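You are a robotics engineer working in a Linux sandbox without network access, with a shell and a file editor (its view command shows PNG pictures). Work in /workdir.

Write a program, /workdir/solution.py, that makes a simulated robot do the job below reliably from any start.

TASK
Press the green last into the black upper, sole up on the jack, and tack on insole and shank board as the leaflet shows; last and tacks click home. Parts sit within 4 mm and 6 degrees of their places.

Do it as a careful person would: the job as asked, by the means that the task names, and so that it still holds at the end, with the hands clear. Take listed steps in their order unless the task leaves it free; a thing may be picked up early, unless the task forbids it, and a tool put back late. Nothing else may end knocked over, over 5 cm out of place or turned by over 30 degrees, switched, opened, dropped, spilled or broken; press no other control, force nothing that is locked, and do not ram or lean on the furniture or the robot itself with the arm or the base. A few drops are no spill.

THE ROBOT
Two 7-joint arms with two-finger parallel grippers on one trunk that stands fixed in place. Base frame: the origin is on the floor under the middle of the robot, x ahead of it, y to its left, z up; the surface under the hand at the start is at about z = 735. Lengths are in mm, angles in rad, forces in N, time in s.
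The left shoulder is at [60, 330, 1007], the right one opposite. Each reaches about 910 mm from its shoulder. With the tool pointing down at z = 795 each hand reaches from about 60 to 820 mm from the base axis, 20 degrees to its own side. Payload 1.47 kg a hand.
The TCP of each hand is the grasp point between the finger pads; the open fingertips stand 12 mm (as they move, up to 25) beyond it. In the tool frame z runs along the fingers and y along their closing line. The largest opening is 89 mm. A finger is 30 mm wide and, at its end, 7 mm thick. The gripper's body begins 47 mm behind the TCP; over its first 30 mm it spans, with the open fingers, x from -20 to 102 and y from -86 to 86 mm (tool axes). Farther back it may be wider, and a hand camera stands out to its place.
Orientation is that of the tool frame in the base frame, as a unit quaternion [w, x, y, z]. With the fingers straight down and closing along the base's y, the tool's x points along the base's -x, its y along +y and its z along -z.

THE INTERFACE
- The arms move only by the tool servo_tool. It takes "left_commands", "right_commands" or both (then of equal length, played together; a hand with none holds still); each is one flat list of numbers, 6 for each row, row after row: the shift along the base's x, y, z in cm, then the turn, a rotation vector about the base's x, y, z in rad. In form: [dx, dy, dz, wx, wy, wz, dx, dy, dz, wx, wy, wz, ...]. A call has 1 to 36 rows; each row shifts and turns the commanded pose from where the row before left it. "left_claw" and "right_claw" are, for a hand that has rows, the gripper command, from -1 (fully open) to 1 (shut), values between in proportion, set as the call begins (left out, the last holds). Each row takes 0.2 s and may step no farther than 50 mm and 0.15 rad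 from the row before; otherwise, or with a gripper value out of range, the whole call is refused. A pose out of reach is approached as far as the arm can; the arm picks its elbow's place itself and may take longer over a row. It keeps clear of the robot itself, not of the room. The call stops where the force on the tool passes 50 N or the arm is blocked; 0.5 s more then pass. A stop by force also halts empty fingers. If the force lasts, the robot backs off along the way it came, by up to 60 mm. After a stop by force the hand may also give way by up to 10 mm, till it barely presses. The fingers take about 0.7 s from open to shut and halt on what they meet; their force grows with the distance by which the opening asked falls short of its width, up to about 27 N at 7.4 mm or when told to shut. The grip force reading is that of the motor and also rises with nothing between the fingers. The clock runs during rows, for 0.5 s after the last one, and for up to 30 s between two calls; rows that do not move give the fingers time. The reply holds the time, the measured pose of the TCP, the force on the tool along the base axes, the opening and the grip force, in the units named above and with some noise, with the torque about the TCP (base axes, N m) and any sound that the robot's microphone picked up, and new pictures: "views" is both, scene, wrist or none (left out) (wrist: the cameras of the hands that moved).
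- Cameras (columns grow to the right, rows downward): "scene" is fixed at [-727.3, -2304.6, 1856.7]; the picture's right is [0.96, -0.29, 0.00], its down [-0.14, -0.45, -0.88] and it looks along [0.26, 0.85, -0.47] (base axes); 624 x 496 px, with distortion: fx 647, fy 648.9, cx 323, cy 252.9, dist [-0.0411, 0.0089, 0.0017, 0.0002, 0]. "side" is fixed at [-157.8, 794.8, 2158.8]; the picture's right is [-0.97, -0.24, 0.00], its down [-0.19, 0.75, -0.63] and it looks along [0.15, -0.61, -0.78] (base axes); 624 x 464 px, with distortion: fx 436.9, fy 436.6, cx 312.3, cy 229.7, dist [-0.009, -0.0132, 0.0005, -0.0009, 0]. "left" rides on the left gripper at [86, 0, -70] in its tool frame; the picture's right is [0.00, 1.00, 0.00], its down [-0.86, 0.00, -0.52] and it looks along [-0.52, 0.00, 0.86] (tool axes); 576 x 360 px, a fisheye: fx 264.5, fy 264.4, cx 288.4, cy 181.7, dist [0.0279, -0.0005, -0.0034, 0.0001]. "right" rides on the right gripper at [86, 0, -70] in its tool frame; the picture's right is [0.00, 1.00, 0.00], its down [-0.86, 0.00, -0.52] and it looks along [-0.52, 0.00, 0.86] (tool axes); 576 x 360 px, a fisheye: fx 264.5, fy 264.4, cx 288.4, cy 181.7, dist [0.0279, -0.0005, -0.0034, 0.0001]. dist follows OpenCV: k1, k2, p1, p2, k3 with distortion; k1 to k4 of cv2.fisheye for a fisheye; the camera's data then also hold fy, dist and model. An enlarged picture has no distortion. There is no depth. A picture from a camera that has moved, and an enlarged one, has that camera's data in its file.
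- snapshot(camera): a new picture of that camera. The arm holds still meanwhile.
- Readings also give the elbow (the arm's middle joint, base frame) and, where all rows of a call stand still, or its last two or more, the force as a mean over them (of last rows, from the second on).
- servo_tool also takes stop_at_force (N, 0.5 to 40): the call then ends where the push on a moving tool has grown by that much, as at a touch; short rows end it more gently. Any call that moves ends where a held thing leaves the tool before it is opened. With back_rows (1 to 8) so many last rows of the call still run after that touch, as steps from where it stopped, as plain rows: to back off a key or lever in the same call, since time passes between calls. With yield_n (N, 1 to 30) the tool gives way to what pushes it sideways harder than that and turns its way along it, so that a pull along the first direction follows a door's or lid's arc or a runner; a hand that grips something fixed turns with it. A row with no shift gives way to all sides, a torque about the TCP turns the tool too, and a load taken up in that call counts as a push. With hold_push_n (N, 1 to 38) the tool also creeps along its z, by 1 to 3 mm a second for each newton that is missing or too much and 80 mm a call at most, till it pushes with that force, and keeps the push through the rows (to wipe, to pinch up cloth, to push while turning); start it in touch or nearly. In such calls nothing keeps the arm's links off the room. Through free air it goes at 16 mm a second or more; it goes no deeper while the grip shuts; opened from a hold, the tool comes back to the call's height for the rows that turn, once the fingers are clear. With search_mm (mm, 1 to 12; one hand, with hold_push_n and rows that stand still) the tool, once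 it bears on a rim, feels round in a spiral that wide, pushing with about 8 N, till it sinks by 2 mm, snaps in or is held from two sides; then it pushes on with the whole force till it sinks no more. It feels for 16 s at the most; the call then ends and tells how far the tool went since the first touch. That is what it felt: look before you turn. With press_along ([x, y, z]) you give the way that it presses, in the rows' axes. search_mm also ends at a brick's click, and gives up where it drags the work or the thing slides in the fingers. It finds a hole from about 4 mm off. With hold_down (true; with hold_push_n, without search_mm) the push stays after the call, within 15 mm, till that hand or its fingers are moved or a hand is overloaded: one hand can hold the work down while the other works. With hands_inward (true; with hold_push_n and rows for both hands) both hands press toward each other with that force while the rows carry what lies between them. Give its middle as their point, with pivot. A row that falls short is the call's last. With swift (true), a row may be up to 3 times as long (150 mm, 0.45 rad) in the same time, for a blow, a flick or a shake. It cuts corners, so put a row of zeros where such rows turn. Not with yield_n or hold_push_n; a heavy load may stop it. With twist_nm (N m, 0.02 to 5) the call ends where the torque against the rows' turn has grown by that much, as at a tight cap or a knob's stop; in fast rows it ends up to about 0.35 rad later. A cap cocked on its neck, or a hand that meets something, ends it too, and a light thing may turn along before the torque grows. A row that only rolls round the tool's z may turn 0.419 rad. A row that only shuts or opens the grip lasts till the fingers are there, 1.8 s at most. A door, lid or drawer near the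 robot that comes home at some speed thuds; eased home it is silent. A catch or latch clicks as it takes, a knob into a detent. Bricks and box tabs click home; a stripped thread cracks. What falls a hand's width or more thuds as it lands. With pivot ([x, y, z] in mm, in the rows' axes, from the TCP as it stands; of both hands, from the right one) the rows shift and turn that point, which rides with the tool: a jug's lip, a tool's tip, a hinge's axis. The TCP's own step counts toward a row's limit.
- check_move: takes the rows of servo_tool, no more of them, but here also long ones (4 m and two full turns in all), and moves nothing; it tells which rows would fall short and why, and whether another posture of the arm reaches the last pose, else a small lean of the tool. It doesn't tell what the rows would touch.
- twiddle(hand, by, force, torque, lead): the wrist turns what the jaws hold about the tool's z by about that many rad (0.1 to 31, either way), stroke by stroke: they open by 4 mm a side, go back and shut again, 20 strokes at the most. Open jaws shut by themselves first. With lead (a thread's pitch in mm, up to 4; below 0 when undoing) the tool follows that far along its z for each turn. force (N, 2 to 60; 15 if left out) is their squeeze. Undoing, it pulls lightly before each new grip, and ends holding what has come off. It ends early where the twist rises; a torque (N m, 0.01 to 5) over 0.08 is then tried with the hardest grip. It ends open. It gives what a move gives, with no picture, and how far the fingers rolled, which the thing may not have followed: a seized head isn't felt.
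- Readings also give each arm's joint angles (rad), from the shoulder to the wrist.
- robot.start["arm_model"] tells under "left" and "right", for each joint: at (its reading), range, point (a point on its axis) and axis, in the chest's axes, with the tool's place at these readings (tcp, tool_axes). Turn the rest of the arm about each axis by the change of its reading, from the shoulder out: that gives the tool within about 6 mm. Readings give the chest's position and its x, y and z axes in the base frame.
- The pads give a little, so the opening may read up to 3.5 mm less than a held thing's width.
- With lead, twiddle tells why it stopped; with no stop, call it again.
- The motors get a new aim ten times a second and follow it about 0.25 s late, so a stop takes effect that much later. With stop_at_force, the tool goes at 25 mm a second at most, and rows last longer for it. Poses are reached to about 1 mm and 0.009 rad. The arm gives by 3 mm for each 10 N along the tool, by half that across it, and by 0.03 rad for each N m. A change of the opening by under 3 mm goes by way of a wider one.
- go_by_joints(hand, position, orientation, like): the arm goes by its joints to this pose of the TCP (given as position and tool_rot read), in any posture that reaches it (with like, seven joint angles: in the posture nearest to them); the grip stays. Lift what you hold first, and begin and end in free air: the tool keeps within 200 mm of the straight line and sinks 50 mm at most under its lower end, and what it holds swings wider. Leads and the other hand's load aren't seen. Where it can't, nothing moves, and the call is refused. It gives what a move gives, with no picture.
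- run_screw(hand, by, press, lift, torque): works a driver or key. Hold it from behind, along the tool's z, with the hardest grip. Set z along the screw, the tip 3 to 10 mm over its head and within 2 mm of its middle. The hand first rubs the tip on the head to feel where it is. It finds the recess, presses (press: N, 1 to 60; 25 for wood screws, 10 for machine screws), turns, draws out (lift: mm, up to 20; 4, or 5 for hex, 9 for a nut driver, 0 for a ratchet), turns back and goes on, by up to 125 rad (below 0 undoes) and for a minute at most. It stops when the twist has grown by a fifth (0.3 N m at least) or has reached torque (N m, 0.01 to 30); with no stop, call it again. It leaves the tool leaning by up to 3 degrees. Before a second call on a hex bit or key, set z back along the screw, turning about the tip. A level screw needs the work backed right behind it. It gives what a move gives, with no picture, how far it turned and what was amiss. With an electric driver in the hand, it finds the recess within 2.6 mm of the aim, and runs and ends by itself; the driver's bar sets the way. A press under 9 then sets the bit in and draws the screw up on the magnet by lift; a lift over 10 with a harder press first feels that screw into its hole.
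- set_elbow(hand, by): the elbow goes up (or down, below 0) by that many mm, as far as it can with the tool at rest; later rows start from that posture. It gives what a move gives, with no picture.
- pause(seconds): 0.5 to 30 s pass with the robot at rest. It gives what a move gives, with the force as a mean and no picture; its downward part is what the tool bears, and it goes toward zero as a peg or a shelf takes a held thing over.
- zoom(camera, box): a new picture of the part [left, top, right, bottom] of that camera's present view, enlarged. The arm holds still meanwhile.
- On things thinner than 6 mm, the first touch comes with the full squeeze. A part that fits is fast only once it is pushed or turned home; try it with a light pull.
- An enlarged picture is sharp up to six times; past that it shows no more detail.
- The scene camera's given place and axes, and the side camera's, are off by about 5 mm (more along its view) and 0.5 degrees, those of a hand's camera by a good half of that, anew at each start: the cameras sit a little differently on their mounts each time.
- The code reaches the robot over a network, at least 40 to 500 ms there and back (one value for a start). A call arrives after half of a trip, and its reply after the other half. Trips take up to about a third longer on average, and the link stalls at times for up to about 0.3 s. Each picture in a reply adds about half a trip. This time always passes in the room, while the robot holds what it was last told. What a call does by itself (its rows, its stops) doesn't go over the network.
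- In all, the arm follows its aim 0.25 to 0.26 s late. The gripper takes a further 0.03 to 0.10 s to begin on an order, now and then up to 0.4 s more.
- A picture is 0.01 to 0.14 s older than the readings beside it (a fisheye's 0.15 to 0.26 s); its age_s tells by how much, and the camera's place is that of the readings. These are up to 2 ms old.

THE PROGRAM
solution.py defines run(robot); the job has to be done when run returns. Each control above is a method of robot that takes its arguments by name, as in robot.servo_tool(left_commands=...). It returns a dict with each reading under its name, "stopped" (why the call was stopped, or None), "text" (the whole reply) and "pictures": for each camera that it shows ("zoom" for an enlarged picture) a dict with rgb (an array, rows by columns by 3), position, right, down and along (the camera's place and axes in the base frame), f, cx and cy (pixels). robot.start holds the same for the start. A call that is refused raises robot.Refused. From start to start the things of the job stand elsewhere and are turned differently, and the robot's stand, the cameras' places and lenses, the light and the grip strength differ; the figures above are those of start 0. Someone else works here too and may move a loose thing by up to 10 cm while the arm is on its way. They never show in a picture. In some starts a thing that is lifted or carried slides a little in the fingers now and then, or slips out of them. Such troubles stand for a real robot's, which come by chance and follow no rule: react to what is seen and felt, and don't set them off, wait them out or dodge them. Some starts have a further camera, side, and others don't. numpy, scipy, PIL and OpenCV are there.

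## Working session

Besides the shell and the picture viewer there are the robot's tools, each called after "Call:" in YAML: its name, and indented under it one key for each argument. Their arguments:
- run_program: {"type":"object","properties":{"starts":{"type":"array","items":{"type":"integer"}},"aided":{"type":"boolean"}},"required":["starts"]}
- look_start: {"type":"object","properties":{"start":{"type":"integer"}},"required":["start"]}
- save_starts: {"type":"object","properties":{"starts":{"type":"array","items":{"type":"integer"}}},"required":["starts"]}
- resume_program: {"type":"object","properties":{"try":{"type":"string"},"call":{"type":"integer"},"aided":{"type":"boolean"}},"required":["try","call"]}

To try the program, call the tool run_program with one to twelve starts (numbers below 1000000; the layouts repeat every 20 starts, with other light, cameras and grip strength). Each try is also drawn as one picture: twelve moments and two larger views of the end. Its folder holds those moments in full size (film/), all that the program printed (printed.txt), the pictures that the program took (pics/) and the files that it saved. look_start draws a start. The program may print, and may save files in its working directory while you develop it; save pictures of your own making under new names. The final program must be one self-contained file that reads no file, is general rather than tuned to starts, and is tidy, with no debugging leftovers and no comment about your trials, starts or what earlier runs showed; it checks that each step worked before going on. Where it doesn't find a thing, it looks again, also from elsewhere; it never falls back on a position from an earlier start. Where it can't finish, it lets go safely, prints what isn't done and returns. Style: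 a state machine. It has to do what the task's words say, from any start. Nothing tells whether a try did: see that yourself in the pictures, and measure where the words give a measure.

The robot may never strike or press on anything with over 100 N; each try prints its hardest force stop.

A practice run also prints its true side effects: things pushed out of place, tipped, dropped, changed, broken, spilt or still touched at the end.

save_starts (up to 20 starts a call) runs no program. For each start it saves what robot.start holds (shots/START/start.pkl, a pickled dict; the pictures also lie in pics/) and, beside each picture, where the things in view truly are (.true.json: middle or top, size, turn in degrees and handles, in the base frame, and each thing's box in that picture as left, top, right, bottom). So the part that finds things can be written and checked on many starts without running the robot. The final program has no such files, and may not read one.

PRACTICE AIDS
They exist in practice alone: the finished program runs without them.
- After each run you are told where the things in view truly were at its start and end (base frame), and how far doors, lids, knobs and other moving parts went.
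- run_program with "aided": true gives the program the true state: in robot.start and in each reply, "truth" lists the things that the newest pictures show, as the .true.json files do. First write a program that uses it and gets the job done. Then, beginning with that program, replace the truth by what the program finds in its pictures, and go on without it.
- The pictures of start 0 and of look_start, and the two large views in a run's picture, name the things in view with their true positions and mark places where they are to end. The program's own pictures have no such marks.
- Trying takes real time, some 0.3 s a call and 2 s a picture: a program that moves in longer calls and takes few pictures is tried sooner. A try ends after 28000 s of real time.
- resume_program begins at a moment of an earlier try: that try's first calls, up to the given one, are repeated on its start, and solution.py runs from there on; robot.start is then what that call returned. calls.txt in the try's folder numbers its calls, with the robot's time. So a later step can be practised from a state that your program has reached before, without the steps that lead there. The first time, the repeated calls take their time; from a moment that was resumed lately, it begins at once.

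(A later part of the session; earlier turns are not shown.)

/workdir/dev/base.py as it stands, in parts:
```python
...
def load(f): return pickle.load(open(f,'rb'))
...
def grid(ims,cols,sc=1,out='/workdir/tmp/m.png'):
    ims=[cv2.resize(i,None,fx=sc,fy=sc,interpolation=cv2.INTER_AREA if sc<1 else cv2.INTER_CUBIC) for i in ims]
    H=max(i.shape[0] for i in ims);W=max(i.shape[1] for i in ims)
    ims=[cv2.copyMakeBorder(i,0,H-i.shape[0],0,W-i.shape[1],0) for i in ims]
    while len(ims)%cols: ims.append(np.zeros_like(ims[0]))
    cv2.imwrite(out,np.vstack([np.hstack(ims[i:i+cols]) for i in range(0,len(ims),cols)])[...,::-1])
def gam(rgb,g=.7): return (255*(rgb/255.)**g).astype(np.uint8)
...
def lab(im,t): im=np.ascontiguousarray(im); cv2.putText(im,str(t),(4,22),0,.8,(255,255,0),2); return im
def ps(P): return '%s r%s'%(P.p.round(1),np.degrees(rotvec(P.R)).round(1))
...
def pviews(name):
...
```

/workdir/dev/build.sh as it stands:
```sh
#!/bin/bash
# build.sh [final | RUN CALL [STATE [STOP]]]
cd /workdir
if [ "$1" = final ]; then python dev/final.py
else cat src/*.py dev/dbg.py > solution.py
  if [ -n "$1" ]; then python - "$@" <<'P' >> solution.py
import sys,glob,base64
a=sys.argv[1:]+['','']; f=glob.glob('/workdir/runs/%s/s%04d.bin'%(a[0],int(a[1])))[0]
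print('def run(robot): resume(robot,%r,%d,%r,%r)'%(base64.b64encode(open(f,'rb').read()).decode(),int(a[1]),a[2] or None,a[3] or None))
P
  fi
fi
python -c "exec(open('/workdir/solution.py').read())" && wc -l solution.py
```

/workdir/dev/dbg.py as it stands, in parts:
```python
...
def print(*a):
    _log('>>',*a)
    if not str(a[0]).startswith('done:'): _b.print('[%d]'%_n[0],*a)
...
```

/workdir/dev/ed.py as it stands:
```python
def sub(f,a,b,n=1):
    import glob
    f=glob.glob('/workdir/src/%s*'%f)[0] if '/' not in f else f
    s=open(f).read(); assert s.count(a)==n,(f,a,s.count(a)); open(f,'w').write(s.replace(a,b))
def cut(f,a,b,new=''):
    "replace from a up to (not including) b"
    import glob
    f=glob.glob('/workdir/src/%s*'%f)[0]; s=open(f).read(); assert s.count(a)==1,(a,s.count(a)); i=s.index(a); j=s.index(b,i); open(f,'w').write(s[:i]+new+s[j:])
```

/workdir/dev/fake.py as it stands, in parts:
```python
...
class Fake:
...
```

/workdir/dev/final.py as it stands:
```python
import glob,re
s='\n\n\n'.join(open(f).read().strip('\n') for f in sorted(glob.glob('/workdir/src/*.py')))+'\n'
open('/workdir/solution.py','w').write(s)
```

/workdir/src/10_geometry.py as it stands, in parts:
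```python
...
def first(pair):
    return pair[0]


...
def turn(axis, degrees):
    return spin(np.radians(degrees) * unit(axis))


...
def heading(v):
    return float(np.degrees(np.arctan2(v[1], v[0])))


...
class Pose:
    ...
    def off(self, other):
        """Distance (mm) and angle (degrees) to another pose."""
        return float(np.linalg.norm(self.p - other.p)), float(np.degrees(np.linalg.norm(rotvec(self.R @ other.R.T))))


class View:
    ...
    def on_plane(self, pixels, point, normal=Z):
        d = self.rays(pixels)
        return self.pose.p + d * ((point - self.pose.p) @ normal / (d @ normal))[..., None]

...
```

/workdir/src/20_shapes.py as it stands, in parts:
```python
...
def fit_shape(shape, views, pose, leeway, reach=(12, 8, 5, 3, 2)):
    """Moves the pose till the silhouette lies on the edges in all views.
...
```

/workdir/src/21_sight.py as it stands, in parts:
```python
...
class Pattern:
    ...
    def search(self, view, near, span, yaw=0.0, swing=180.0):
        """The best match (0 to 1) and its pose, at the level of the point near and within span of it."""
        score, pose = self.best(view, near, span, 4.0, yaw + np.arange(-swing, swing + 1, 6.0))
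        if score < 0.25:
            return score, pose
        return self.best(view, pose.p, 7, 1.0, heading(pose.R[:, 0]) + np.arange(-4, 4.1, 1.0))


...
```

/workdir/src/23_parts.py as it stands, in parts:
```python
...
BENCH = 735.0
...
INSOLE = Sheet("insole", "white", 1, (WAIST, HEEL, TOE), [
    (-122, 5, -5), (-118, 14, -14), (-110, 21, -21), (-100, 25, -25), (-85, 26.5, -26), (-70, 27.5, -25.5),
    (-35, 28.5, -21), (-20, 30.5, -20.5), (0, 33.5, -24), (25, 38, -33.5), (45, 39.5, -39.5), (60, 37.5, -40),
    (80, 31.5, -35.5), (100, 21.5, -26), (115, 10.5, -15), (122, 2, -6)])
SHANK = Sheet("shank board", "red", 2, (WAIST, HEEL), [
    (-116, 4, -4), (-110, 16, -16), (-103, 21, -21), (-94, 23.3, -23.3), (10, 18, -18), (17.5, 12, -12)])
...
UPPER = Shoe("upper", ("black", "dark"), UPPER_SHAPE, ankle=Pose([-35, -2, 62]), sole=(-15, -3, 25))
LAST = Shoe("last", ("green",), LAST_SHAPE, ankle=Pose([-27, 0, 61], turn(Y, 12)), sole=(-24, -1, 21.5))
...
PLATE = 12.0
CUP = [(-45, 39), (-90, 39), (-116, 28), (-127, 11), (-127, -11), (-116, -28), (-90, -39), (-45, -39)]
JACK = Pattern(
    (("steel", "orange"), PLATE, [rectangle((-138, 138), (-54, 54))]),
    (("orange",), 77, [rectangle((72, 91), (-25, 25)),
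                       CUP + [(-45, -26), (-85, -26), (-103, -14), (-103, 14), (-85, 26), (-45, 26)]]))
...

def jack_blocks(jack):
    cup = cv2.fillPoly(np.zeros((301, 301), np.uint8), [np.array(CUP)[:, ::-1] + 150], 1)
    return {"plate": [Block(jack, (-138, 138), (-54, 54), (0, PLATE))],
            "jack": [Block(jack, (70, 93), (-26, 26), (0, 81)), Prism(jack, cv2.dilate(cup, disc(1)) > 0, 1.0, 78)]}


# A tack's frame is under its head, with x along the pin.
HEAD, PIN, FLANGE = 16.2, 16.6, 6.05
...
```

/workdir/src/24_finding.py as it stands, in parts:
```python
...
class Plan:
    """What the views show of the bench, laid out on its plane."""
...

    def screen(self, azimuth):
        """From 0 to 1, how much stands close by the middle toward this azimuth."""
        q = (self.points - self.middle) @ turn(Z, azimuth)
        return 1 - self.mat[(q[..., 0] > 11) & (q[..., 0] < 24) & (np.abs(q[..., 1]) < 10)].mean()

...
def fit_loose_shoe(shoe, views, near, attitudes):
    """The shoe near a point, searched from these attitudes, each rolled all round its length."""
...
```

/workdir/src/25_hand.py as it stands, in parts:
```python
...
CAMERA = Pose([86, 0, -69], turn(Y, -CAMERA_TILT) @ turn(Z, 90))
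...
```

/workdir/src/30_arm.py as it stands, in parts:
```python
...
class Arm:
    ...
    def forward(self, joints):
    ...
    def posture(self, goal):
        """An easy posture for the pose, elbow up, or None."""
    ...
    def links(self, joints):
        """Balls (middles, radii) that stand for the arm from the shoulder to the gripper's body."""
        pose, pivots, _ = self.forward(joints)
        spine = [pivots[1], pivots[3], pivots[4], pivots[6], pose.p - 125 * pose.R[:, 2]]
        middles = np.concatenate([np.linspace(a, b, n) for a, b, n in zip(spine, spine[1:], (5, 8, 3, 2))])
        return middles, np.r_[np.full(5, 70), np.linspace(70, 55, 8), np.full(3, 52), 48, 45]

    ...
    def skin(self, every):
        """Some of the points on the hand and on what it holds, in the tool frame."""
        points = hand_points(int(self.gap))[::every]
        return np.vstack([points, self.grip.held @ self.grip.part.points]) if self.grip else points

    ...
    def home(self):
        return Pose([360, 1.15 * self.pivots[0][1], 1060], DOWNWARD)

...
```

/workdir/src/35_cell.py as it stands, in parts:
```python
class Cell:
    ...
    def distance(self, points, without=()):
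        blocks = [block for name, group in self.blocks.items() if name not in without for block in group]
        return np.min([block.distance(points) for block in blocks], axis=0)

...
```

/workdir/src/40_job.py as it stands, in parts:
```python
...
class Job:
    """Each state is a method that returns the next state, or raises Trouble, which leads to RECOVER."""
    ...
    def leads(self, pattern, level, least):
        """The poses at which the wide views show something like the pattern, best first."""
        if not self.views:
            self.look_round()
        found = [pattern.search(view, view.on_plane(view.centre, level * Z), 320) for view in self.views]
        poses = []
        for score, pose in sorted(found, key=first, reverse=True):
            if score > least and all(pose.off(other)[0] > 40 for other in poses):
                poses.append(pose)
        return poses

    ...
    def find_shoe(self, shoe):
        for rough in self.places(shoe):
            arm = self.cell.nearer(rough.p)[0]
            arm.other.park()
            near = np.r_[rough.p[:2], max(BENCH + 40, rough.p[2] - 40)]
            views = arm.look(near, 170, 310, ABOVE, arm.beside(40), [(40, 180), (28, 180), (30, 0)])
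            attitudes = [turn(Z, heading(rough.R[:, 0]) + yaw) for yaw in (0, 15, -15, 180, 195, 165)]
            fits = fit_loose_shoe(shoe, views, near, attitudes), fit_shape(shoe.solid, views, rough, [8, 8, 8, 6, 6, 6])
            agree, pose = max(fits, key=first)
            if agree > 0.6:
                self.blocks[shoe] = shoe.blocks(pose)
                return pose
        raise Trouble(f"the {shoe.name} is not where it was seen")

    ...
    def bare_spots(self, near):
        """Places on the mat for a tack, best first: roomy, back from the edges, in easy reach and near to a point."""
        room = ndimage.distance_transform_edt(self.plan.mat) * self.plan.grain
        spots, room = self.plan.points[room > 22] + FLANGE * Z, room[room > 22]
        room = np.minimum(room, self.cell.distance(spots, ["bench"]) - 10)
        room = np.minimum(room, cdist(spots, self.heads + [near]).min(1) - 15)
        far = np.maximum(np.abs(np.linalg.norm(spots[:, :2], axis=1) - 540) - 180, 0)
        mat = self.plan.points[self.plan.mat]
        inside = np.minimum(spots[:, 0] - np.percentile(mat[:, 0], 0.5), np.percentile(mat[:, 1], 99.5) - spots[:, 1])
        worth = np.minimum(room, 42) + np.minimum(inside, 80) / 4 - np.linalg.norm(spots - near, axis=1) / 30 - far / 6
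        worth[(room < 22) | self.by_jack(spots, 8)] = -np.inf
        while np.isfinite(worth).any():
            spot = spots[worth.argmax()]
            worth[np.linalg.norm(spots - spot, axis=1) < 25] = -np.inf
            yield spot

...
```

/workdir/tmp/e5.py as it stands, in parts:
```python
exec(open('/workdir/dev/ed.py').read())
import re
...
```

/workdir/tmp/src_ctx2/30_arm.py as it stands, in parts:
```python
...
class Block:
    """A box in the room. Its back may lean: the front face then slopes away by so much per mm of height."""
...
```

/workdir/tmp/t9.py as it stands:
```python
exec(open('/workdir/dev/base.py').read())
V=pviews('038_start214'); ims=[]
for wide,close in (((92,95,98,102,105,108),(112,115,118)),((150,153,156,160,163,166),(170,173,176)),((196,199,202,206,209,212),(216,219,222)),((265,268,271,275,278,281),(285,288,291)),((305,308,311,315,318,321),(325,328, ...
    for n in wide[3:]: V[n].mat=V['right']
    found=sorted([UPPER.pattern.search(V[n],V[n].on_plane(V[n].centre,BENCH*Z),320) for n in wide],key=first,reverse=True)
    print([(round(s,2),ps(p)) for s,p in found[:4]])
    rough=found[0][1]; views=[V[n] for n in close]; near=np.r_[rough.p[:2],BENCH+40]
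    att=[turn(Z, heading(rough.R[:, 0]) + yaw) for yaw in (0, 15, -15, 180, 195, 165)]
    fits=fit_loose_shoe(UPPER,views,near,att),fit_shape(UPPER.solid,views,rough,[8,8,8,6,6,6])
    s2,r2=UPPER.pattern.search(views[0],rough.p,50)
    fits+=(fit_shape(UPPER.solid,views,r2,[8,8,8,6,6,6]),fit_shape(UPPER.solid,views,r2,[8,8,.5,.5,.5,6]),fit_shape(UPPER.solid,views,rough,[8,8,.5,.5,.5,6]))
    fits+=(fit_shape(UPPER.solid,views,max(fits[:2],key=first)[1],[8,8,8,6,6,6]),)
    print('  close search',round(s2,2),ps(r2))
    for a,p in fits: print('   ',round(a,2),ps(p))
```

```bash
cd /workdir && ls runs | tail -14; head -c 1500 runs/038_start214/calls.txt; echo; ls runs/038_start214 | head; cat runs/038_start214/printed.txt | head -60; python tmp/t9.py
```

```text
037_start210
037_start211
038_start204
038_start212
038_start213
038_start214
038_start215
038_start216
038_start217
038_start218
038_start219
038_start224
038_start225
038_start229
1 3.9 s go_by_joints
2 7.5 s go_by_joints
3 9.3 s go_by_joints
4 10.5 s pause
5 10.7 s zoom
6 14.6 s go_by_joints
7 15.8 s pause
8 16.0 s zoom
9 19.0 s go_by_joints
10 20.2 s pause
11 20.4 s zoom
12 22.4 s go_by_joints
13 24.3 s go_by_joints
14 25.5 s pause
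15 25.7 s zoom
16 28.8 s go_by_joints
17 30.0 s pause
18 30.2 s zoom
19 32.8 s go_by_joints
20 34.0 s pause
21 34.2 s zoom
22 36.8 s go_by_joints
23 47.9 s go_by_joints
24 49.1 s pause
25 49.4 s zoom
26 59.3 s go_by_joints
27 66.6 s go_by_joints
28 67.8 s pause
29 68.0 s zoom
30 72.5 s go_by_joints
31 73.7 s pause
32 74.0 s zoom
33 80.3 s go_by_joints
34 81.5 s pause
35 81.8 s zoom
36 84.1 s go_by_joints
37 85.3 s pause
38 85.5 s zoom
39 89.0 s go_by_joints
40 90.3 s pause
41 90.5 s zoom
42 93.2 s go_by_joints
43 94.4 s pause
44 94.6 s zoom
45 97.6 s go_by_joints
46 98.8 s pause
47 99.0 s zoom
48 101.0 s go_by_joints
49 104.1 s go_by_joints
50 105.3 s pause
51 105.5 s zoom
52 107.6 s go_by_joints
53 108.8 s pause
54 109.0 s zoom
55 111.1 s go_by_joints
56 112.3 s pause
57 112.5 s zoom
58 114.9 s go_by_joints
59 116.2 s pause
60 116.3 s zoom
61 119.2 s go_by_joints
62 120.4 s pause
63 120.6 s zoom
64 122.9 s go_by_joints
65 124.1 s pause
66 124.3 s zoom
67 126.4 s go_by_joints
68 127.6 s pause
69 127.8 s zoom
70 130.5 s go_by_joints
71 133.1 s go_by_joints
72 134.3 s pause
73 134.5 s zoom
74 137.3 s go_by_joints
75 138.5 s pause
76 138.7 s zoom
77 142.2 s go_by_joints
78 143.4 s pause
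79 143.6 s zoom
80 153.6 s go_by_joints
calls.txt
film
film.png
pics
printed.txt
solution.py
done: clearing of the jack
PICK_SHOE: the upper has been moved
PICK_SHOE: the upper is not where it was seen
PICK_SHOE: the left arm did not get where it should (stopped in row 8 (left hand): the held thing left the tool; the commanded pose is now the measured one)
PICK_SHOE: the upper is not where it was seen
PICK_SHOE: the left arm was stopped on its way (stopped (left hand): the arm was blocked; the commanded pose is now the measured one)
done: upper
done: last
done: insole
PICK_SHEET: the shank board is not where it was seen
done: shank board
done: waist tack
DRIVE_TACK: the right arm was stopped on its way (stopped in row 16 (right hand): the held thing left the tool; the commanded pose is now the measured one)
PICK_TACK: the right hand did not get hold of the heel tack
done: heel tack
done: toe tack
4 of 4 clicks heard, 3 tacks seen in their places
[(0.62, '[378.8 169.6 735. ] r[ 0.  0. -2.]'), (0.57, '[376.5 144.6 735. ] r[0. 0. 5.]'), (0.56, '[372. 157. 735.] r[0. 0. 4.]'), (0.4, '[ 214.  -187.9  735. ] r[ 0.  0. 90.]')]
  close search 0.55 [370.8 154.6 735. ] r[0. 0. 4.]
    0.37 [368.1 148.5 778.2] r[-162.5  -14.3    1.7]
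    0.19 [379.5 163.8 736.8] r[-3.5  2.8 -6.2]
    0.68 [372.9 151.2 736. ] r[-0.7  0.6  2.6]
    0.66 [372.9 151.3 735.4] r[-0.2  0.3  2.6]
    0.2 [374.3 168.6 734.9] r[-0.   0.  -7.5]
    0.35 [368.2 148.3 779.7] r[-161.6  -14.6    2.2]
[(0.56, '[381.2 154.3 735. ] r[0. 0. 3.]'), (0.5, '[574.2 367.2 735. ] r[0. 0. 8.]'), (0.48, '[506.9 372.4 735. ] r[  0.   0. 178.]'), (0.35, '[446.9  93.2 735. ] r[ 0.  0. 76.]')]
  close search 0.55 [370.2 153.3 735. ] r[0. 0. 4.]
    0.65 [373.  151.4 736.6] r[ 0.4 -0.1  2.7]
    0.66 [373.1 151.4 736.5] r[ 0.3 -0.1  2.7]
    0.65 [372.9 151.4 736.6] r[ 0.4 -0.2  2.7]
    0.63 [373.  151.1 735.6] r[0.  0.  2.8]
    0.64 [373.  151.1 735.6] r[0.  0.  2.8]
    0.67 [373.  151.5 736.6] r[ 0.4 -0.1  2.7]
[(0.57, '[382.2 157.3 735. ] r[ 0.  0. 14.]'), (0.53, '[510.6 365.9 735. ] r[0. 0. 3.]'), (0.38, '[378.3 140.3 735. ] r[0. 0. 6.]'), (0.36, '[517.2 403.8 735. ] r[  -0.   -0. -157.]')]
  close search 0.52 [362.2 158.3 735. ] r[0. 0. 2.]
    0.21 [437.2 176.6 767.7] r[  21.5 -146.    45.2]
    0.26 [374.1 153.1 734.3] r[-4.7 -4.5  8.7]
    0.59 [364.2 154.8 736.1] r[-0.5 -0.2  1.7]
    0.61 [364.4 154.6 735.4] r[-0.1  0.   1.5]
    0.58 [367.1 154.5 735.2] r[0.1 0.1 1.4]
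    0.58 [364.3 154.7 736.1] r[-0.7 -0.2  1.7]
[(0.6, '[369.1 172.3 735. ] r[ 0.  0. -4.]'), (0.56, '[364.7 160.3 735. ] r[0. 0. 3.]'), (0.56, '[367.9 148.4 735. ] r[0. 0. 3.]'), (0.4, '[470.5 460.4 735. ] r[  -0.   -0. -176.]')]
  close search 0.51 [363.1 158.3 735. ] r[0. 0. 3.]
    0.23 [436.  183.6 743.1] r[55.2  1.9 -8.7]
    0.21 [363.4 170.1 742.1] r[-3.   3.3 -7.9]
    0.69 [364.1 154.6 735.5] r[-0.4  0.5  1.3]
    0.67 [364.  154.7 735.2] r[-0.1  0.3  1.3]
    0.22 [364.5 170.3 735. ] r[-0.   0.1 -7.3]
    0.25 [436.2 184.1 743.7] r[55.1  1.2 -7.1]
[(0.55, '[373.3 157.1 735. ] r[0. 0. 2.]'), (0.5, '[572.8 367.1 735. ] r[0. 0. 8.]'), (0.48, '[505.3 373.1 735. ] r[  0.   0. 177.]'), (0.35, '[390.8 178.9 735. ] r[  0.   0. -27.]')]
  close search 0.51 [362.3 158.1 735. ] r[0. 0. 2.]
    0.61 [364.6 155.1 736.5] r[ 0.5 -0.1  1.2]
    0.61 [364.6 155.  736.5] r[ 0.4 -0.1  1.2]
    0.6 [364.6 155.1 736.5] r[ 0.5 -0.1  1.3]
    0.59 [364.4 154.6 735.5] r[-0.   0.1  1.3]
    0.6 [364.6 154.6 735.5] r[-0.   0.1  1.3]
    0.63 [364.6 155.  736.5] r[ 0.4 -0.1  1.2]
```

```bash
cd /workdir && sed -n 1,156p src/20_shapes.py | grep -v "^ *(\?-\?[0-9]" | cut -c1-140 | sed -n 1,130p; grep zoom runs/038_start214/calls.txt | awk '{printf "%s ", $1}' | cut -c1-700
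```

```text
# ---------------------------------------------------------------- shapes and how they are fitted to pictures


class Solid:
    """A shape given as rings of corners, one behind the other."""

    def __init__(self, corners):
        self.corners = corners
        step = np.roll(corners, -1, 1) - corners
        self.points = np.concatenate([corners + step * k / 3 for k in range(3)], 1).reshape(-1, 3)
        self.middle = (self.points.min(0) + self.points.max(0)) / 2

    def mask(self, view, pose, shrink=1):
        rings = (np.clip(view.project(pose @ self.corners[::shrink]), -2000, 3000) + 0.5) / shrink - 0.5
        mask = np.zeros(np.array(view.rgb.shape[:2]) // shrink, np.uint8)
        for a, b in zip(rings, rings[1:]):
            fill(mask, np.concatenate([a, b]))
        return mask

    def outline(self, view, pose, mask):
        """The points on the silhouette (their numbers) and the outward normals in the picture."""
        contours = cv2.findContours(mask, cv2.RETR_EXTERNAL, cv2.CHAIN_APPROX_NONE)[0]
        edge = max(contours, key=len)[:, 0].astype(float) if contours else np.zeros((0, 2))
        normal = unit((np.roll(edge, -5, 0) - np.roll(edge, 5, 0))[:, ::-1] * [-1, 1])
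        keep = view.shows(edge, 6) & (np.arange(len(edge)) % 5 == 0)
        edge, normal = edge[keep], normal[keep]
        pixels = view.project(pose @ self.points)
        near = cKDTree(pixels).query(edge, 5)[1]
        outmost = np.einsum("ikj,ij->ik", pixels[near], normal).argmax(1)
        return near[np.arange(len(near)), outmost], normal


def loft(table, ends):
    """A shoe-shaped solid: x to the toe, z from the sole to the ankle, origin in the middle of the sole.

    Each row of the table is a cross-section from heel to toe: its middle y, the z of its sole and top, and its half
    width at seven levels. The ends give the x of heel and toe at those levels.
    """
    table, (back, front) = np.array(table, float), np.array(ends, float)
    at = np.linspace(0, 1, 3 * len(table) - 2)
    rows = PchipInterpolator(np.linspace(0, 1, len(table)), table)(at)
    x = back + (front - back) * (1 - np.cos(np.pi * at[:, None])) / 2
    sole, top, middle, half = rows[:, 1:2], rows[:, 2:3], rows[:, :1], rows[:, 3:]
    z = sole + 6 * (np.arange(7) > 0) + np.array([0, 0, 0.2, 0.45, 0.7, 0.9, 1]) * (top - sole - 6)
    left, right = (np.stack([x, middle + side * half, z], -1) for side in (1, -1))
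    return Solid(np.concatenate([left, right[:, ::-1]], 1))


def lathe(stations, radii):
    """A solid that is round about x."""
    x = np.linspace(stations[0], stations[-1], 21)[:, None]
    radius, about = np.interp(x, stations, radii), np.linspace(0, 2 * np.pi, 20, endpoint=False)
    return Solid(np.stack([x + 0 * about, radius * np.cos(about), radius * np.sin(about)], -1))


def fill(mask, pixels):
    cv2.fillConvexPoly(mask, cv2.convexHull(np.round(pixels * 8).astype(np.int32)), 1, cv2.LINE_8, 3)


def disc(radius):
    size = 2 * max(1, int(round(radius))) + 1
    return cv2.getStructuringElement(cv2.MORPH_ELLIPSE, (size, size))


def tones(rgb):
    """Brightness, and red and blue against green, all as logarithms."""
    log = np.log(cv2.GaussianBlur(rgb.astype(np.float32), (0, 0), 0.8) + 6)
    return np.dstack([log[..., 1], log[..., 0] - log[..., 1], log[..., 2] - log[..., 1]])


def likeness(view, mask, hidden, margin):
    """For each pixel, how much more its colour belongs to the inside of the mask than to its surroundings."""
    cells = np.clip((tones(view.rgb) - [1.7, -0.6, -0.6]) / [0.125, 0.0375, 0.0375], 0, 31).astype(int)
    cells = cells @ [1024, 32, 1]
    inside = cv2.erode(mask, disc(margin / 2)) > hidden
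    around = cv2.dilate(mask, disc(margin + 14)) > cv2.dilate(mask, disc(margin / 2)) + hidden
    share = []
    for region in (inside, around):
        counts = np.bincount(cells[region], minlength=32**3).reshape(32, 32, 32) / max(region.sum(), 1)
        share.append(ndimage.gaussian_filter(counts, (1.0, 0.7, 0.7)).ravel())
    return ((share[0] + 1e-6) / (share[0] + share[1] + 6e-6)).astype(np.float32)[cells]


def find_edges(view, like, pixels, normal, reach):
    """Where, along each normal, the thing's colour ends; and how clearly."""
    steps = np.arange(-reach - 6, reach + 7)
    line = pixels[:, None] + normal[:, None] * steps[:, None]
    total = np.cumsum(sample(like, line), 1)
    drop = (2 * total[:, 5:-6] - total[:, :-11] - total[:, 10:-1])[:, : 2 * reach + 2] / 5
    where = steps[5:-6][: 2 * reach + 2] + 0.5
    best = (drop * np.exp(-0.35 * (where / reach) ** 2)).argmax(1)
    rows = np.arange(len(best))
    fine = where[best][:, None] + np.arange(-3, 3.1, 0.5)
    colour = sample(view.rgb.astype(np.float32), pixels[:, None] + normal[:, None] * fine[..., None])
    slope = np.linalg.norm(colour[:, 2:] - colour[:, :-2], axis=-1) ** 3 + 1e-6
    return (slope * fine[:, 1:-1]).sum(1) / slope.sum(1), np.clip(drop[rows, best] * 2 - 0.3, 0, 1)


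def hidden_by(view, solids):
    hidden = np.zeros(view.rgb.shape[:2], np.uint8)
    for corners in solids:
        if ((corners - view.pose.p) @ view.pose.R[:, 2]).min() > 5:
            fill(hidden, np.clip(view.project(corners), -2000, 3000))
    return hidden


def match_outline(shape, view, pose, hidden, reach_mm, like=None):
    """Pairs the silhouette's points with edges in the picture."""
    reach = int(max(3, reach_mm * view.scale(pose.p)))
    mask = shape.mask(view, pose)
    if like is None:
        like = likeness(view, mask, hidden, min(reach, 14))
    index, normal = shape.outline(view, pose, mask)
    pixels = view.project(pose @ shape.points[index])
    keep = view.shows(pixels, 4)
    keep[keep] = hidden[pixels[keep, 1].astype(int), pixels[keep, 0].astype(int)] == 0
    index, normal, pixels = index[keep], normal[keep], pixels[keep]
    if len(index) == 0:
        return index, normal, pixels, np.zeros(0), like
    along, weight = find_edges(view, like, pixels, normal, reach)
    return index, normal, pixels + normal * along[:, None], weight, like


def fit_shape(shape, views, pose, leeway, reach=(12, 8, 5, 3, 2)):
    """Moves the pose till the silhouette lies on the edges in all views.

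    The leeway says how far the pose is expected to move along and about the base's axes (mm, degrees).
    Returns the share of the visible silhouette that lies on an edge, and the pose.
    """
    leeway = np.array(leeway, float) * np.r_[np.ones(3), np.full(3, np.pi / 180)]
5 8 11 15 18 21 25 29 32 35 38 41 44 47 51 54 57 60 63 66 69 73 76 79 82 85 88 92 95 98 102 105 108 112 115 118 122 125 128 132 135 139 143 146 150 153 156 160 163 166 170 173 176 179 182 189 192 196 199 202 206 209 212 216 219 222 226 229 232 235 238 242 247 250 254 258 261 265 268 271 275 278 281 285 288 291 294 298 301 305 308 311 315 318 321 325 328 331 334 337 344 347 357 360 368 371 374 377 380 383 386 393 396 406 409 425 428 432 435 440 452 453 454 458 459 460 467 471 476 479 482 486 489 492 496 499 504 515 516 517 523 524 525 532 536 540 541 544 552 562 563 568 569 578 579 582 589 604 605 608 616 628 631 634 638 641 644 648 649 652 660 670 673 676 680 683 686 690 691 694 700 714 715 
```

```bash
cd /workdir && cat > tmp/t10.py <<'E'
exec(open('/workdir/dev/base.py').read())
V=pviews('038_start214'); ims=[]
for close in ((122,125,128),(132,135,139),(143,146),(226,229,232),(235,238,242),(247,250,254),(258,261),(380,383,386),(325,328,331)):
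  for shoe in (UPPER,LAST):
    views=[V[n] for n in close]; c=views[0].on_plane(views[0].centre,(BENCH+40)*Z); c[2]=BENCH
    s2,r2=shoe.pattern.search(views[0],c,50)
    att=[turn(Z, heading(r2.R[:, 0]) + yaw) for yaw in (0, 15, -15, 180, 195, 165)]
    fits=fit_loose_shoe(shoe,views,c+40*Z,att),fit_shape(shoe.solid,views,r2,[8,8,8,6,6,6])
    print(close,shoe.name,'search',round(s2,2),ps(r2),[round(a,2) for a,p in fits])
  ims.append(lab(gam(views[0].rgb),close[0]))
grid(ims,5,.5)
E
python tmp/t10.py
```

```text
(122, 125, 128) upper search 0.44 [544.9 426.7 735. ] r[0. 0. 5.] [0.23, 0.18]
(122, 125, 128) last search 0.02 [555.9 382.7 735. ] r[  -0.   -0. -156.] [0.18, 0.15]
(132, 135, 139) upper search 0.22 [441.2   6.1 735. ] r[  0.   0. 162.] [0.2, 0.23]
(132, 135, 139) last search 0.02 [457.2  54.1 735. ] r[ 0.  0. -6.] [0.16, 0.08]
(143, 146) upper search 0.1 [429.9 -30.8 735. ] r[ 0.  0. 84.] [0.14, 0.23]
(143, 146) last search 0.01 [ 461.9 -118.8  735. ] r[  0.   0. -78.] [0.24, 0.11]
(226, 229, 232) upper search 0.47 [520.6 386.  735. ] r[0. 0. 5.] [0.28, 0.19]
(226, 229, 232) last search 0.18 [501.6 321.  735. ] r[  0.   0. -60.] [0.23, 0.08]
(235, 238, 242) upper search 0.46 [443.4 156.3 735. ] r[  -0.   -0. -176.] [0.8, 0.23]
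(235, 238, 242) last search 0.01 [444.4  86.3 735. ] r[ 0.  0. 18.] [0.12, 0.15]
(247, 250, 254) upper search 0.21 [442.7   2.4 735. ] r[  0.   0. 162.] [0.3, 0.21]
(247, 250, 254) last search 0.02 [446.7  54.4 735. ] r[  -0.   -0. -174.] [0.18, 0.05]
(258, 261) upper search 0.1 [430.6 -31.8 735. ] r[ 0.  0. 84.] [0.19, 0.22]
(258, 261) last search 0.01 [ 470.6 -119.8  735. ] r[  0.   0. -84.] [0.15, 0.0]
(380, 383, 386) upper search 0.07 [452.7 291.  735. ] r[  0.   0. 132.] [0.1, 0.05]
(380, 383, 386) last search 0.69 [470.7 265.  735. ] r[0. 0. 3.] [0.74, 0.74]
(325, 328, 331) upper search 0.51 [361.5 157.8 735. ] r[0. 0. 2.] [0.21, 0.61]
(325, 328, 331) last search 0.2 [385.5 207.8 735. ] r[ 0.  0. 72.] [0.11, 0.09]
```

View /workdir/tmp/m.png

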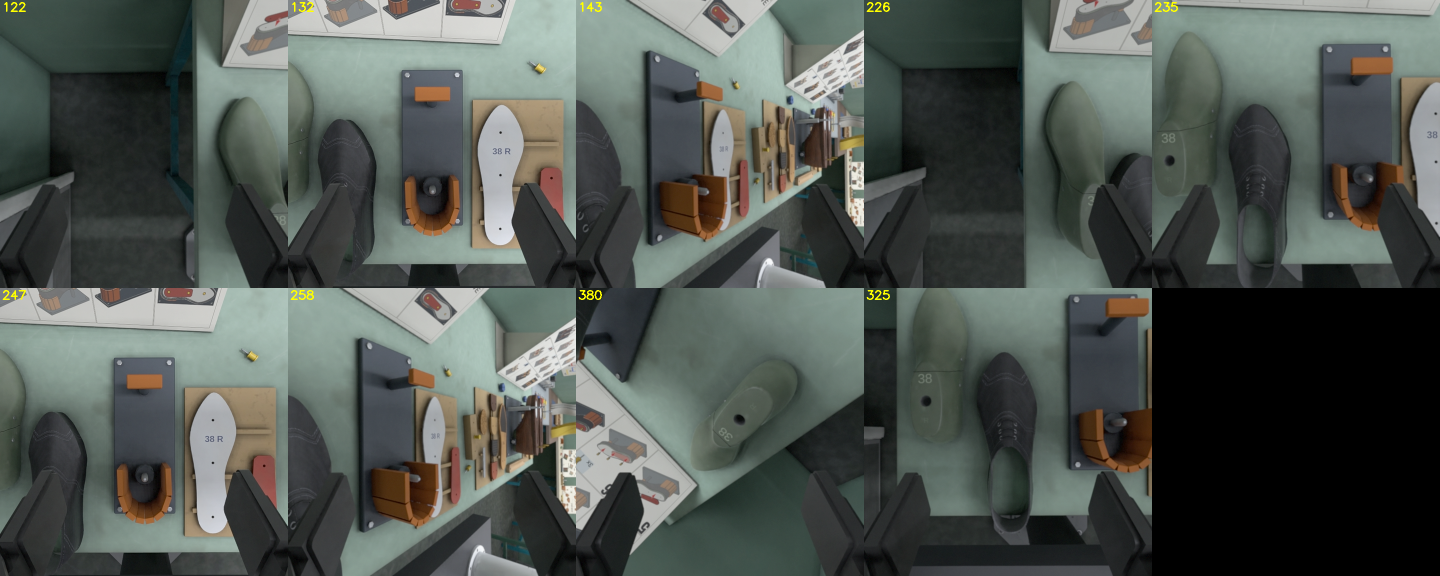

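```bash
cd /workdir && cat > tmp/e.py <<'E'
exec(open('/workdir/dev/ed.py').read())
sub('23_','''def jack_blocks(jack):
    cup = cv2.fillPoly(np.zeros((301, 301), np.uint8), [np.array(CUP)[:, ::-1] + 150], 1)
    return {"plate": [Block(jack, (-138, 138), (-54, 54), (0, PLATE))],
''','''def jack_blocks(jack):
    """The jack, and the bounds behind it and beyond the bench's end that keep the arms off the walls."""
    cup = cv2.fillPoly(np.zeros((301, 301), np.uint8), [np.array(CUP)[:, ::-1] + 150], 1)
    wide = (-2000, 2000)
    return {"plate": [Block(jack, (-138, 138), (-54, 54), (0, PLATE))],
            "bounds": [Block(Pose(jack.p), (430, 2000), wide, wide), Block(Pose(jack.p), wide, (700, 2000), wide)],
''')
sub('24_','''    def screen(self, azimuth):
''','''    def inset(self, points):
        """How far points are inside the front edge and the left end of the bench."""
        mat = self.points[self.mat]
        return np.minimum(points[..., 0] - np.percentile(mat[:, 0], 0.5), np.percentile(mat[:, 1], 99.5) - points[..., 1])

    def screen(self, azimuth):
''')
sub('24_','''        mat = self.points[self.mat]
        return np.minimum(points[..., 0] - np.percentile(mat[:, 0], 0.5), np.percentile(mat[:, 1], 99.5) - points[..., 1])
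''','''        x, y, _ = self.points[self.mat].T
        return np.minimum(points[..., 0] - np.percentile(x, 0.5), np.percentile(y, 99.5) - points[..., 1])
''')
sub('40_','''        mat = self.plan.points[self.plan.mat]
        inside = np.minimum(spots[:, 0] - np.percentile(mat[:, 0], 0.5), np.percentile(mat[:, 1], 99.5) - spots[:, 1])
        worth = np.minimum(room, 42) + np.minimum(inside, 80) / 4 - np.linalg.norm(spots - near, axis=1) / 30 - far / 6
''','''        inset = np.minimum(self.plan.inset(spots), 80)
        worth = np.minimum(room, 42) + inset / 4 - np.linalg.norm(spots - near, axis=1) / 30 - far / 6
''')
sub('40_','''"""The poses at which the wide views show something like the pattern, best first."""''','''"""The poses on the bench at which the wide views show something like the pattern, best first."""''')
sub('40_','''            if score > least and all(pose.off(other)[0] > 40 for other in poses):''','''            if score > least and self.plan.inset(pose.p) > -15 and all(pose.off(other)[0] > 40 for other in poses):''')
sub('40_','''            fits = fit_loose_shoe(shoe, views, near, attitudes), fit_shape(shoe.solid, views, rough, [8, 8, 8, 6, 6, 6])
            agree, pose = max(fits, key=first)
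            if agree > 0.6:
''','''            guesses = rough, shoe.pattern.search(views[0], np.r_[rough.p[:2], BENCH], 50)[1]
            fits = [fit_shape(shoe.solid, views, guess, [8, 8, 8, 6, 6, 6]) for guess in guesses]
            agree, pose = max(fit_loose_shoe(shoe, views, near, attitudes), *fits, key=first)
            if agree > 0.52:
''')
E
python tmp/e.py && cat > tmp/t11.py <<'E'
exec(open('/workdir/dev/base.py').read())
import os
for d in sorted(glob.glob('/workdir/runs/038_start*')):
    n=os.path.basename(d); V=pviews(n); W=[v for k,v in V.items() if isinstance(k,int)]
    w=W[:6]
    for v in w[3:]: v.mat=V['right']
    plan=Plan(w,np.array([560,0,BENCH]),620,4.)
    x,y,_=plan.points[plan.mat].T
    out=[]
    for name,pat,level,least in(('jack',JACK,BENCH,.45),('up',UPPER.pattern,BENCH,.3),('last',LAST.pattern,BENCH,.3),('ins',INSOLE.pattern,BENCH+17,.55),('sh',SHANK.pattern,BENCH+17,.55)):
        found=sorted([pat.search(v,v.on_plane(v.centre,level*Z),320) for v in w],key=first,reverse=True)
        poses=[]
        for s,p in found:
            if s>least and all(p.off(o)[0]>40 for _,o in poses): poses.append((s,p))
        if name=='jack': J=poses[0][1].p
        out.append(name+' '+' '.join('%.2f:%d'%(s,plan.inset(p.p)) for s,p in poses))
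    T=np.array([(v.pose@CAMERA.inv).p for v in W]); C=np.array([v.pose.p for v in W])
    print(n,'jack',J[:2].round(),'edges rel',round(np.percentile(x,.5)-J[0]),round(np.percentile(y,99.5)-J[1]),'maxcam rel',(C.max(0)-J).round()[:2],'|',' | '.join(out),flush=True)
E
python tmp/t11.py
```

```text
038_start204 jack [406.  53.] edges rel -166 335 maxcam rel [105. 463.] | jack 0.52:165 | up 0.61:135 0.45:-34 | last 0.53:73 0.32:338 | ins 0.95:174 | sh 0.87:169
038_start212 jack [405.  52.] edges rel -165 340 maxcam rel [108. 463.] | jack 0.52:164 | up 0.70:174 0.43:-28 | last 0.58:76 | ins 0.94:182 | sh 0.94:177
038_start213 jack [406. 156.] edges rel -166 332 maxcam rel [187. 554.] | jack 0.62:166 | up 0.68:173 0.32:185 | last 0.69:81 | ins 0.92:170 | sh 0.93:172 0.55:77
038_start214 jack [455.   5.] edges rel -207 331 maxcam rel [183. 622.] | jack 0.72:206 | up 0.76:187 0.37:-35 | last 0.66:78 0.45:64 | ins 0.94:160 | sh 0.94:155
038_start215 jack [455.  51.] edges rel -211 337 maxcam rel [283. 457.] | jack 0.63:210 | up 0.69:198 0.47:-36 | last 0.60:78 | ins 0.91:207 | sh 0.94:201
038_start216 jack [404. 106.] edges rel -164 334 maxcam rel [156. 457.] | jack 0.54:164 | up 0.65:176 0.53:-17 | last 0.61:78 0.34:343 | ins 0.88:154 | sh 0.89:149
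038_start217 jack [407. 211.] edges rel -167 333 maxcam rel [153. 537.] | jack 0.60:167 | up 0.60:108 | last 0.62:67 0.31:395 | ins 0.90:182 | sh 0.94:178
038_start218 jack [548.  52.] edges rel -204 340 maxcam rel [192. 459.] | jack 0.70:203 | up 0.72:199 0.32:-27 | last 0.66:81 | ins 0.94:208 | sh 0.94:205 0.82:116
038_start219 jack [408. 107.] edges rel -164 337 maxcam rel [299. 463.] | jack 0.54:163 | up 0.64:160 0.51:-17 | last 0.64:71 | ins 0.92:158 | sh 0.94:153
038_start224 jack [406.  51.] edges rel -166 341 maxcam rel [105. 462.] | jack 0.52:165 | up 0.64:140 0.45:-33 | last 0.53:79 0.32:343 | ins 0.84:171 | sh 0.88:166
038_start225 jack [505. 155.] edges rel -217 329 maxcam rel [265. 458.] | jack 0.80:216 | up 0.61:194 0.33:246 | last 0.74:69 | ins 0.85:214 | sh 0.93:209
038_start229 jack [457. 157.] edges rel -213 331 maxcam rel [155. 455.] | jack 0.75:213 | up 0.62:177 0.41:179 | last 0.72:76 | ins 0.93:199 | sh 0.93:195
```

```bash
cd /workdir && cat > tmp/t12.py <<'E'
exec(open('/workdir/dev/fake.py').read())
for s in range(20):
    rb=Fake(s); job=Job(rb); rb.cell=job.cell
    tj=[json.load(open(f)) for f in glob.glob('/workdir/shots/%d/pics/*.true.json'%s)]
    if s==0: print(str(tj[0])[:600])
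    J=None
    for t in tj:
        for th in (t if isinstance(t,list) else t.get('things',[])):
            if 'jack' in th.get('name',''): J=th
    p=np.array(J.get('middle',J.get('top',J.get('centre'))),float); jack=Pose([p[0],p[1],BENCH])
    B=jack_blocks(jack)['bounds']; out=[]
    def d(arm,q):
        P=arm.forward(q)[0]; pts=P@arm.skin(3); m,r=arm.links(q)
        return [int(min(b.distance(pts).min(),(b.distance(m)-r).min())) for b in B]
    a=job.left
    print(s,jack.p[:2],'start',a.pose.p[:2],d(a,a.joints),d(job.right,job.right.joints),'home',a.home.p[:2].round(),d(a,a.posture(a.home)))
E
python tmp/t12.py
```

```text
{'time_s': 0.0, 'things': [{'name': 'moulded upper', 'centre': [683.0, 230.0, 773.0], 'size': [267.0, 99.0, 76.0], 'yaw': 2.0, 'tilt': 180, 'foot_top_z': [735.0, 811.0], 'box': [88, 299, 160, 331]}, {'name': 'punched insole', 'centre': [619.0, -32.0, 750.0], 'size': [248.0, 81.0, 3.0], 'yaw': -1.0, 'tilt': 0, 'foot_top_z': [749.0, 752.0], 'box': [143, 248, 201, 270]}, {'name': 'shank board', 'centre': [563.0, -120.0, 750.0], 'size': [135.0, 47.0, 3.0], 'yaw': -1.0, 'tilt': 0, 'foot_top_z': [749.0, 752.0], 'box': [177, 238, 210, 252]}, {'name': 'tack-holed last', 'centre': [660.0, 357.0, 777.0]Traceback (most recent call last):
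  File "/workdir/tmp/t12.py", line 10, in <module>
    p=np.array(J.get('middle',J.get('top',J.get('centre'))),float); jack=Pose([p[0],p[1],BENCH])
               ^^^^^
AttributeError: 'NoneType' object has no attribute 'get'
```

```bash
cd /workdir && python - <<'E'
import json,glob
for f in glob.glob('/workdir/shots/0/pics/*.true.json'):
    print(f,[(t['name'],t.get('centre')) for t in json.load(open(f))['things']])
E
```

```text
/workdir/shots/0/pics/000_side.true.json [('moulded upper', [683.0, 230.0, 773.0]), ('punched insole', [619.0, -32.0, 750.0]), ('shank board', [563.0, -120.0, 750.0]), ('tack-holed last', [660.0, 357.0, 777.0]), ('insole tack', [499.0, 73.0, 741.0]), ('insole tack', [505.0, -193.0, 741.0]), ('insole tack', [748.0, -184.0, 741.0]), ('steel shank strip', [560.0, -288.0, 750.0]), ('chestnut lift', [520.0, -375.0, 752.0]), ('tack block', [630.0, -200.0, 746.0]), ('insole rest', [618.0, -66.0, 742.0]), ('ribbed heel tip', [598.0, -375.0, 753.0]), ('cork filler', [685.0, -288.0, 751.0]), ('soling parts board', [635.0, -390.0, 742.0]), ('tan lift', [674.0, -375.0, 752.0]), ('left-foot leather outsole', [635.0, -479.0, 751.0])]
/workdir/shots/0/pics/000_scene.true.json [('moulded upper', [683.0, 230.0, 773.0]), ('punched insole', [619.0, -32.0, 750.0]), ('shank board', [563.0, -120.0, 750.0]), ('tack-holed last', [660.0, 357.0, 777.0]), ('insole tack', [499.0, 73.0, 741.0]), ('insole tack', [505.0, -193.0, 741.0]), ('insole tack', [748.0, -184.0, 741.0]), ('steel shank strip', [560.0, -288.0, 750.0]), ('chestnut lift', [520.0, -375.0, 752.0]), ('tack block', [630.0, -200.0, 746.0]), ('insole rest', [618.0, -66.0, 742.0]), ('ribbed heel tip', [598.0, -375.0, 753.0]), ('cork filler', [685.0, -288.0, 751.0]), ('soling parts board', [635.0, -390.0, 742.0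]), ('tan lift', [674.0, -375.0, 752.0]), ('left-foot leather outsole', [635.0, -479.0, 751.0])]
/workdir/shots/0/pics/000_right.true.json [('moulded upper', [683.0, 230.0, 773.0]), ('punched insole', [619.0, -32.0, 750.0]), ('shank board', [563.0, -120.0, 750.0]), ('tack-holed last', [660.0, 357.0, 777.0]), ('insole tack', [499.0, 73.0, 741.0]), ('insole tack', [505.0, -193.0, 741.0]), ('insole tack', [748.0, -184.0, 741.0]), ('steel shank strip', [560.0, -288.0, 750.0]), ('chestnut lift', [520.0, -375.0, 752.0]), ('tack block', [630.0, -200.0, 746.0]), ('insole rest', [618.0, -66.0, 742.0]), ('ribbed heel tip', [598.0, -375.0, 753.0]), ('cork filler', [685.0, -288.0, 751.0]), ('soling parts board', [635.0, -390.0, 742.0]), ('tan lift', [674.0, -375.0, 752.0]), ('left-foot leather outsole', [635.0, -479.0, 751.0])]
/workdir/shots/0/pics/000_left.true.json [('moulded upper', [683.0, 230.0, 773.0]), ('punched insole', [619.0, -32.0, 750.0]), ('shank board', [563.0, -120.0, 750.0]), ('tack-holed last', [660.0, 357.0, 777.0]), ('insole tack', [499.0, 73.0, 741.0]), ('insole tack', [505.0, -193.0, 741.0]), ('insole tack', [748.0, -184.0, 741.0]), ('steel shank strip', [560.0, -288.0, 750.0]), ('chestnut lift', [520.0, -375.0, 752.0]), ('tack block', [630.0, -200.0, 746.0]), ('insole rest', [618.0, -66.0, 742.0]), ('ribbed heel tip', [598.0, -375.0, 753.0]), ('cork filler', [685.0, -288.0, 751.0]), ('soling parts board', [635.0, -390.0, 742.0]), ('tan lift', [674.0, -375.0, 752.0]), ('left-foot leather outsole', [635.0, -479.0, 751.0])]
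```

```bash
cd /workdir && cat > tmp/t12.py <<'E'
exec(open('/workdir/dev/fake.py').read())
for s in range(20):
    rb=Fake(s); job=Job(rb); rb.cell=job.cell
    th={t['name']:t for f in glob.glob('/workdir/shots/%d/pics/*.true.json'%s) for t in json.load(open(f))['things']}
    p=np.array(th['insole rest']['centre'],float)+[35,165,0]; jack=Pose([p[0],p[1],BENCH])
    B=jack_blocks(jack)['bounds']; out=[]
    def d(arm,q):
        P=arm.forward(q)[0]; pts=P@arm.skin(3); m,r=arm.links(q)
        return [int(min(b.distance(pts).min(),(b.distance(m)-r).min())) for b in B]
    a=job.left
    print(s,jack.p[:2],'start',a.pose.p[:2],d(a,a.joints),d(job.right,job.right.joints),'home',a.home.p[:2].round(),d(a,a.posture(a.home)))
E
python tmp/t12.py
```

```text
0 [653.  99.] start [343.1 613.2] [681, 105] [603, 911] home [360. 380.] [614, 338]
1 [569.  55.] start [442.5 135.4] [498, 323] [588, 843] home [360. 379.] [530, 295]
2 [435. 150.] start [344.2 186.8] [462, 347] [367, 915] home [360. 379.] [396, 390]
3 [544.   7.] start [389.4  42.3] [526, 306] [510, 913] home [360. 380.] [505, 247]Traceback (most recent call last):
  File "/workdir/tmp/t12.py", line 5, in <module>
    p=np.array(th['insole rest']['centre'],float)+[35,165,0]; jack=Pose([p[0],p[1],BENCH])
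               ~~^^^^^^^^^^^^^^^
KeyError: 'insole rest'
```

```bash
cd /workdir && sed -i "s/^    p=np.array(th\['insole rest'\]/    if 'insole rest' not in th: print(s,'left start',job.left.pose.p); continue\n&/" tmp/t12.py && python tmp/t12.py; dev/build.sh final; awk 'length>120' solution.py; diff solution.py bak/solution_038.py
```

```text
0 [653.  99.] start [343.1 613.2] [681, 105] [603, 911] home [360. 380.] [614, 338]
1 [569.  55.] start [442.5 135.4] [498, 323] [588, 843] home [360. 379.] [530, 295]
2 [435. 150.] start [344.2 186.8] [462, 347] [367, 915] home [360. 379.] [396, 390]
3 [544.   7.] start [389.4  42.3] [526, 306] [510, 913] home [360. 380.] [505, 247]
4 left start [ 375.   112.7 1076.3]
5 [535. 150.] start [425.6 297.2] [481, 339] [525, 856] home [360. 379.] [496, 390]
6 [435. 100.] start [403.1 227.5] [403, 244] [431, 830] home [360. 379.] [396, 340]
7 [523. 202.] start [439.3 233.7] [455, 382] [454, 963] home [360. 380.] [484, 441]
8 [452. 187.] start [442.1 286.5] [382, 372] [437, 870] home [360. 380.] [413, 426]
9 [480. 158.] start [405.8 222.5] [446, 310] [408, 910] home [360. 379.] [441, 398]
10 [485. 100.] start [419.4 195.6] [437, 358] [487, 849] home [360. 380.] [446, 340]
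11 [574.   5.] start [385.3  70.1] [560, 298] [521, 930] home [360. 380.] [535, 245]
12 left start [ 439.8  144.6 1056. ]
13 [447. 152.] start [399.7 233.3] [419, 305] [370, 884] home [360. 380.] [408, 392]
14 [442.  15.] start [461.9  28.8] [352, 315] [388, 915] home [360. 379.] [403, 255]
15 [485.  50.] start [446.3 123. ] [410, 347] [408, 916] home [360. 380.] [446, 290]
16 [428. 105.] start [448.9 112.8] [351, 405] [450, 902] home [360. 379.] [389, 345]
17 [456. 191.] start [418.8 331.4] [409, 298] [442, 877] home [360. 380.] [417, 431]
18 [593.  67.] start [373.6 117. ] [591, 306] [543, 966] home [360. 380.] [554, 307]
19 [435. 100.] start [390.8 248.3] [415, 233] [428, 821] home [360. 380.] [396, 340]
2190 solution.py
663d662
<     """The jack, and the bounds behind it and beyond the bench's end that keep the arms off the walls."""
665d663
<     wide = (-2000, 2000)
667d664
<             "bounds": [Block(Pose(jack.p), (430, 2000), wide, wide), Block(Pose(jack.p), wide, (700, 2000), wide)],
809,813d805
<     def inset(self, points):
<         """How far points are inside the front edge and the left end of the bench."""
<         x, y, _ = self.points[self.mat].T
<         return np.minimum(points[..., 0] - np.percentile(x, 0.5), np.percentile(y, 99.5) - points[..., 1])
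< 
1523c1515
<         """The poses on the bench at which the wide views show something like the pattern, best first."""
---
>         """The poses at which the wide views show something like the pattern, best first."""
1529c1521
<             if score > least and self.plan.inset(pose.p) > -15 and all(pose.off(other)[0] > 40 for other in poses):
---
>             if score > least and all(pose.off(other)[0] > 40 for other in poses):
1608,1611c1600,1602
<             guesses = rough, shoe.pattern.search(views[0], np.r_[rough.p[:2], BENCH], 50)[1]
<             fits = [fit_shape(shoe.solid, views, guess, [8, 8, 8, 6, 6, 6]) for guess in guesses]
<             agree, pose = max(fit_loose_shoe(shoe, views, near, attitudes), *fits, key=first)
<             if agree > 0.52:
---
>             fits = fit_loose_shoe(shoe, views, near, attitudes), fit_shape(shoe.solid, views, rough, [8, 8, 8, 6, 6, 6])
>             agree, pose = max(fits, key=first)
>             if agree > 0.6:
2025,2026c2016,2018
<         inset = np.minimum(self.plan.inset(spots), 80)
<         worth = np.minimum(room, 42) + inset / 4 - np.linalg.norm(spots - near, axis=1) / 30 - far / 6
---
>         mat = self.plan.points[self.plan.mat]
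>         inside = np.minimum(spots[:, 0] - np.percentile(mat[:, 0], 0.5), np.percentile(mat[:, 1], 99.5) - spots[:, 1])
>         worth = np.minimum(room, 42) + np.minimum(inside, 80) / 4 - np.linalg.norm(spots - near, axis=1) / 30 - far / 6
```

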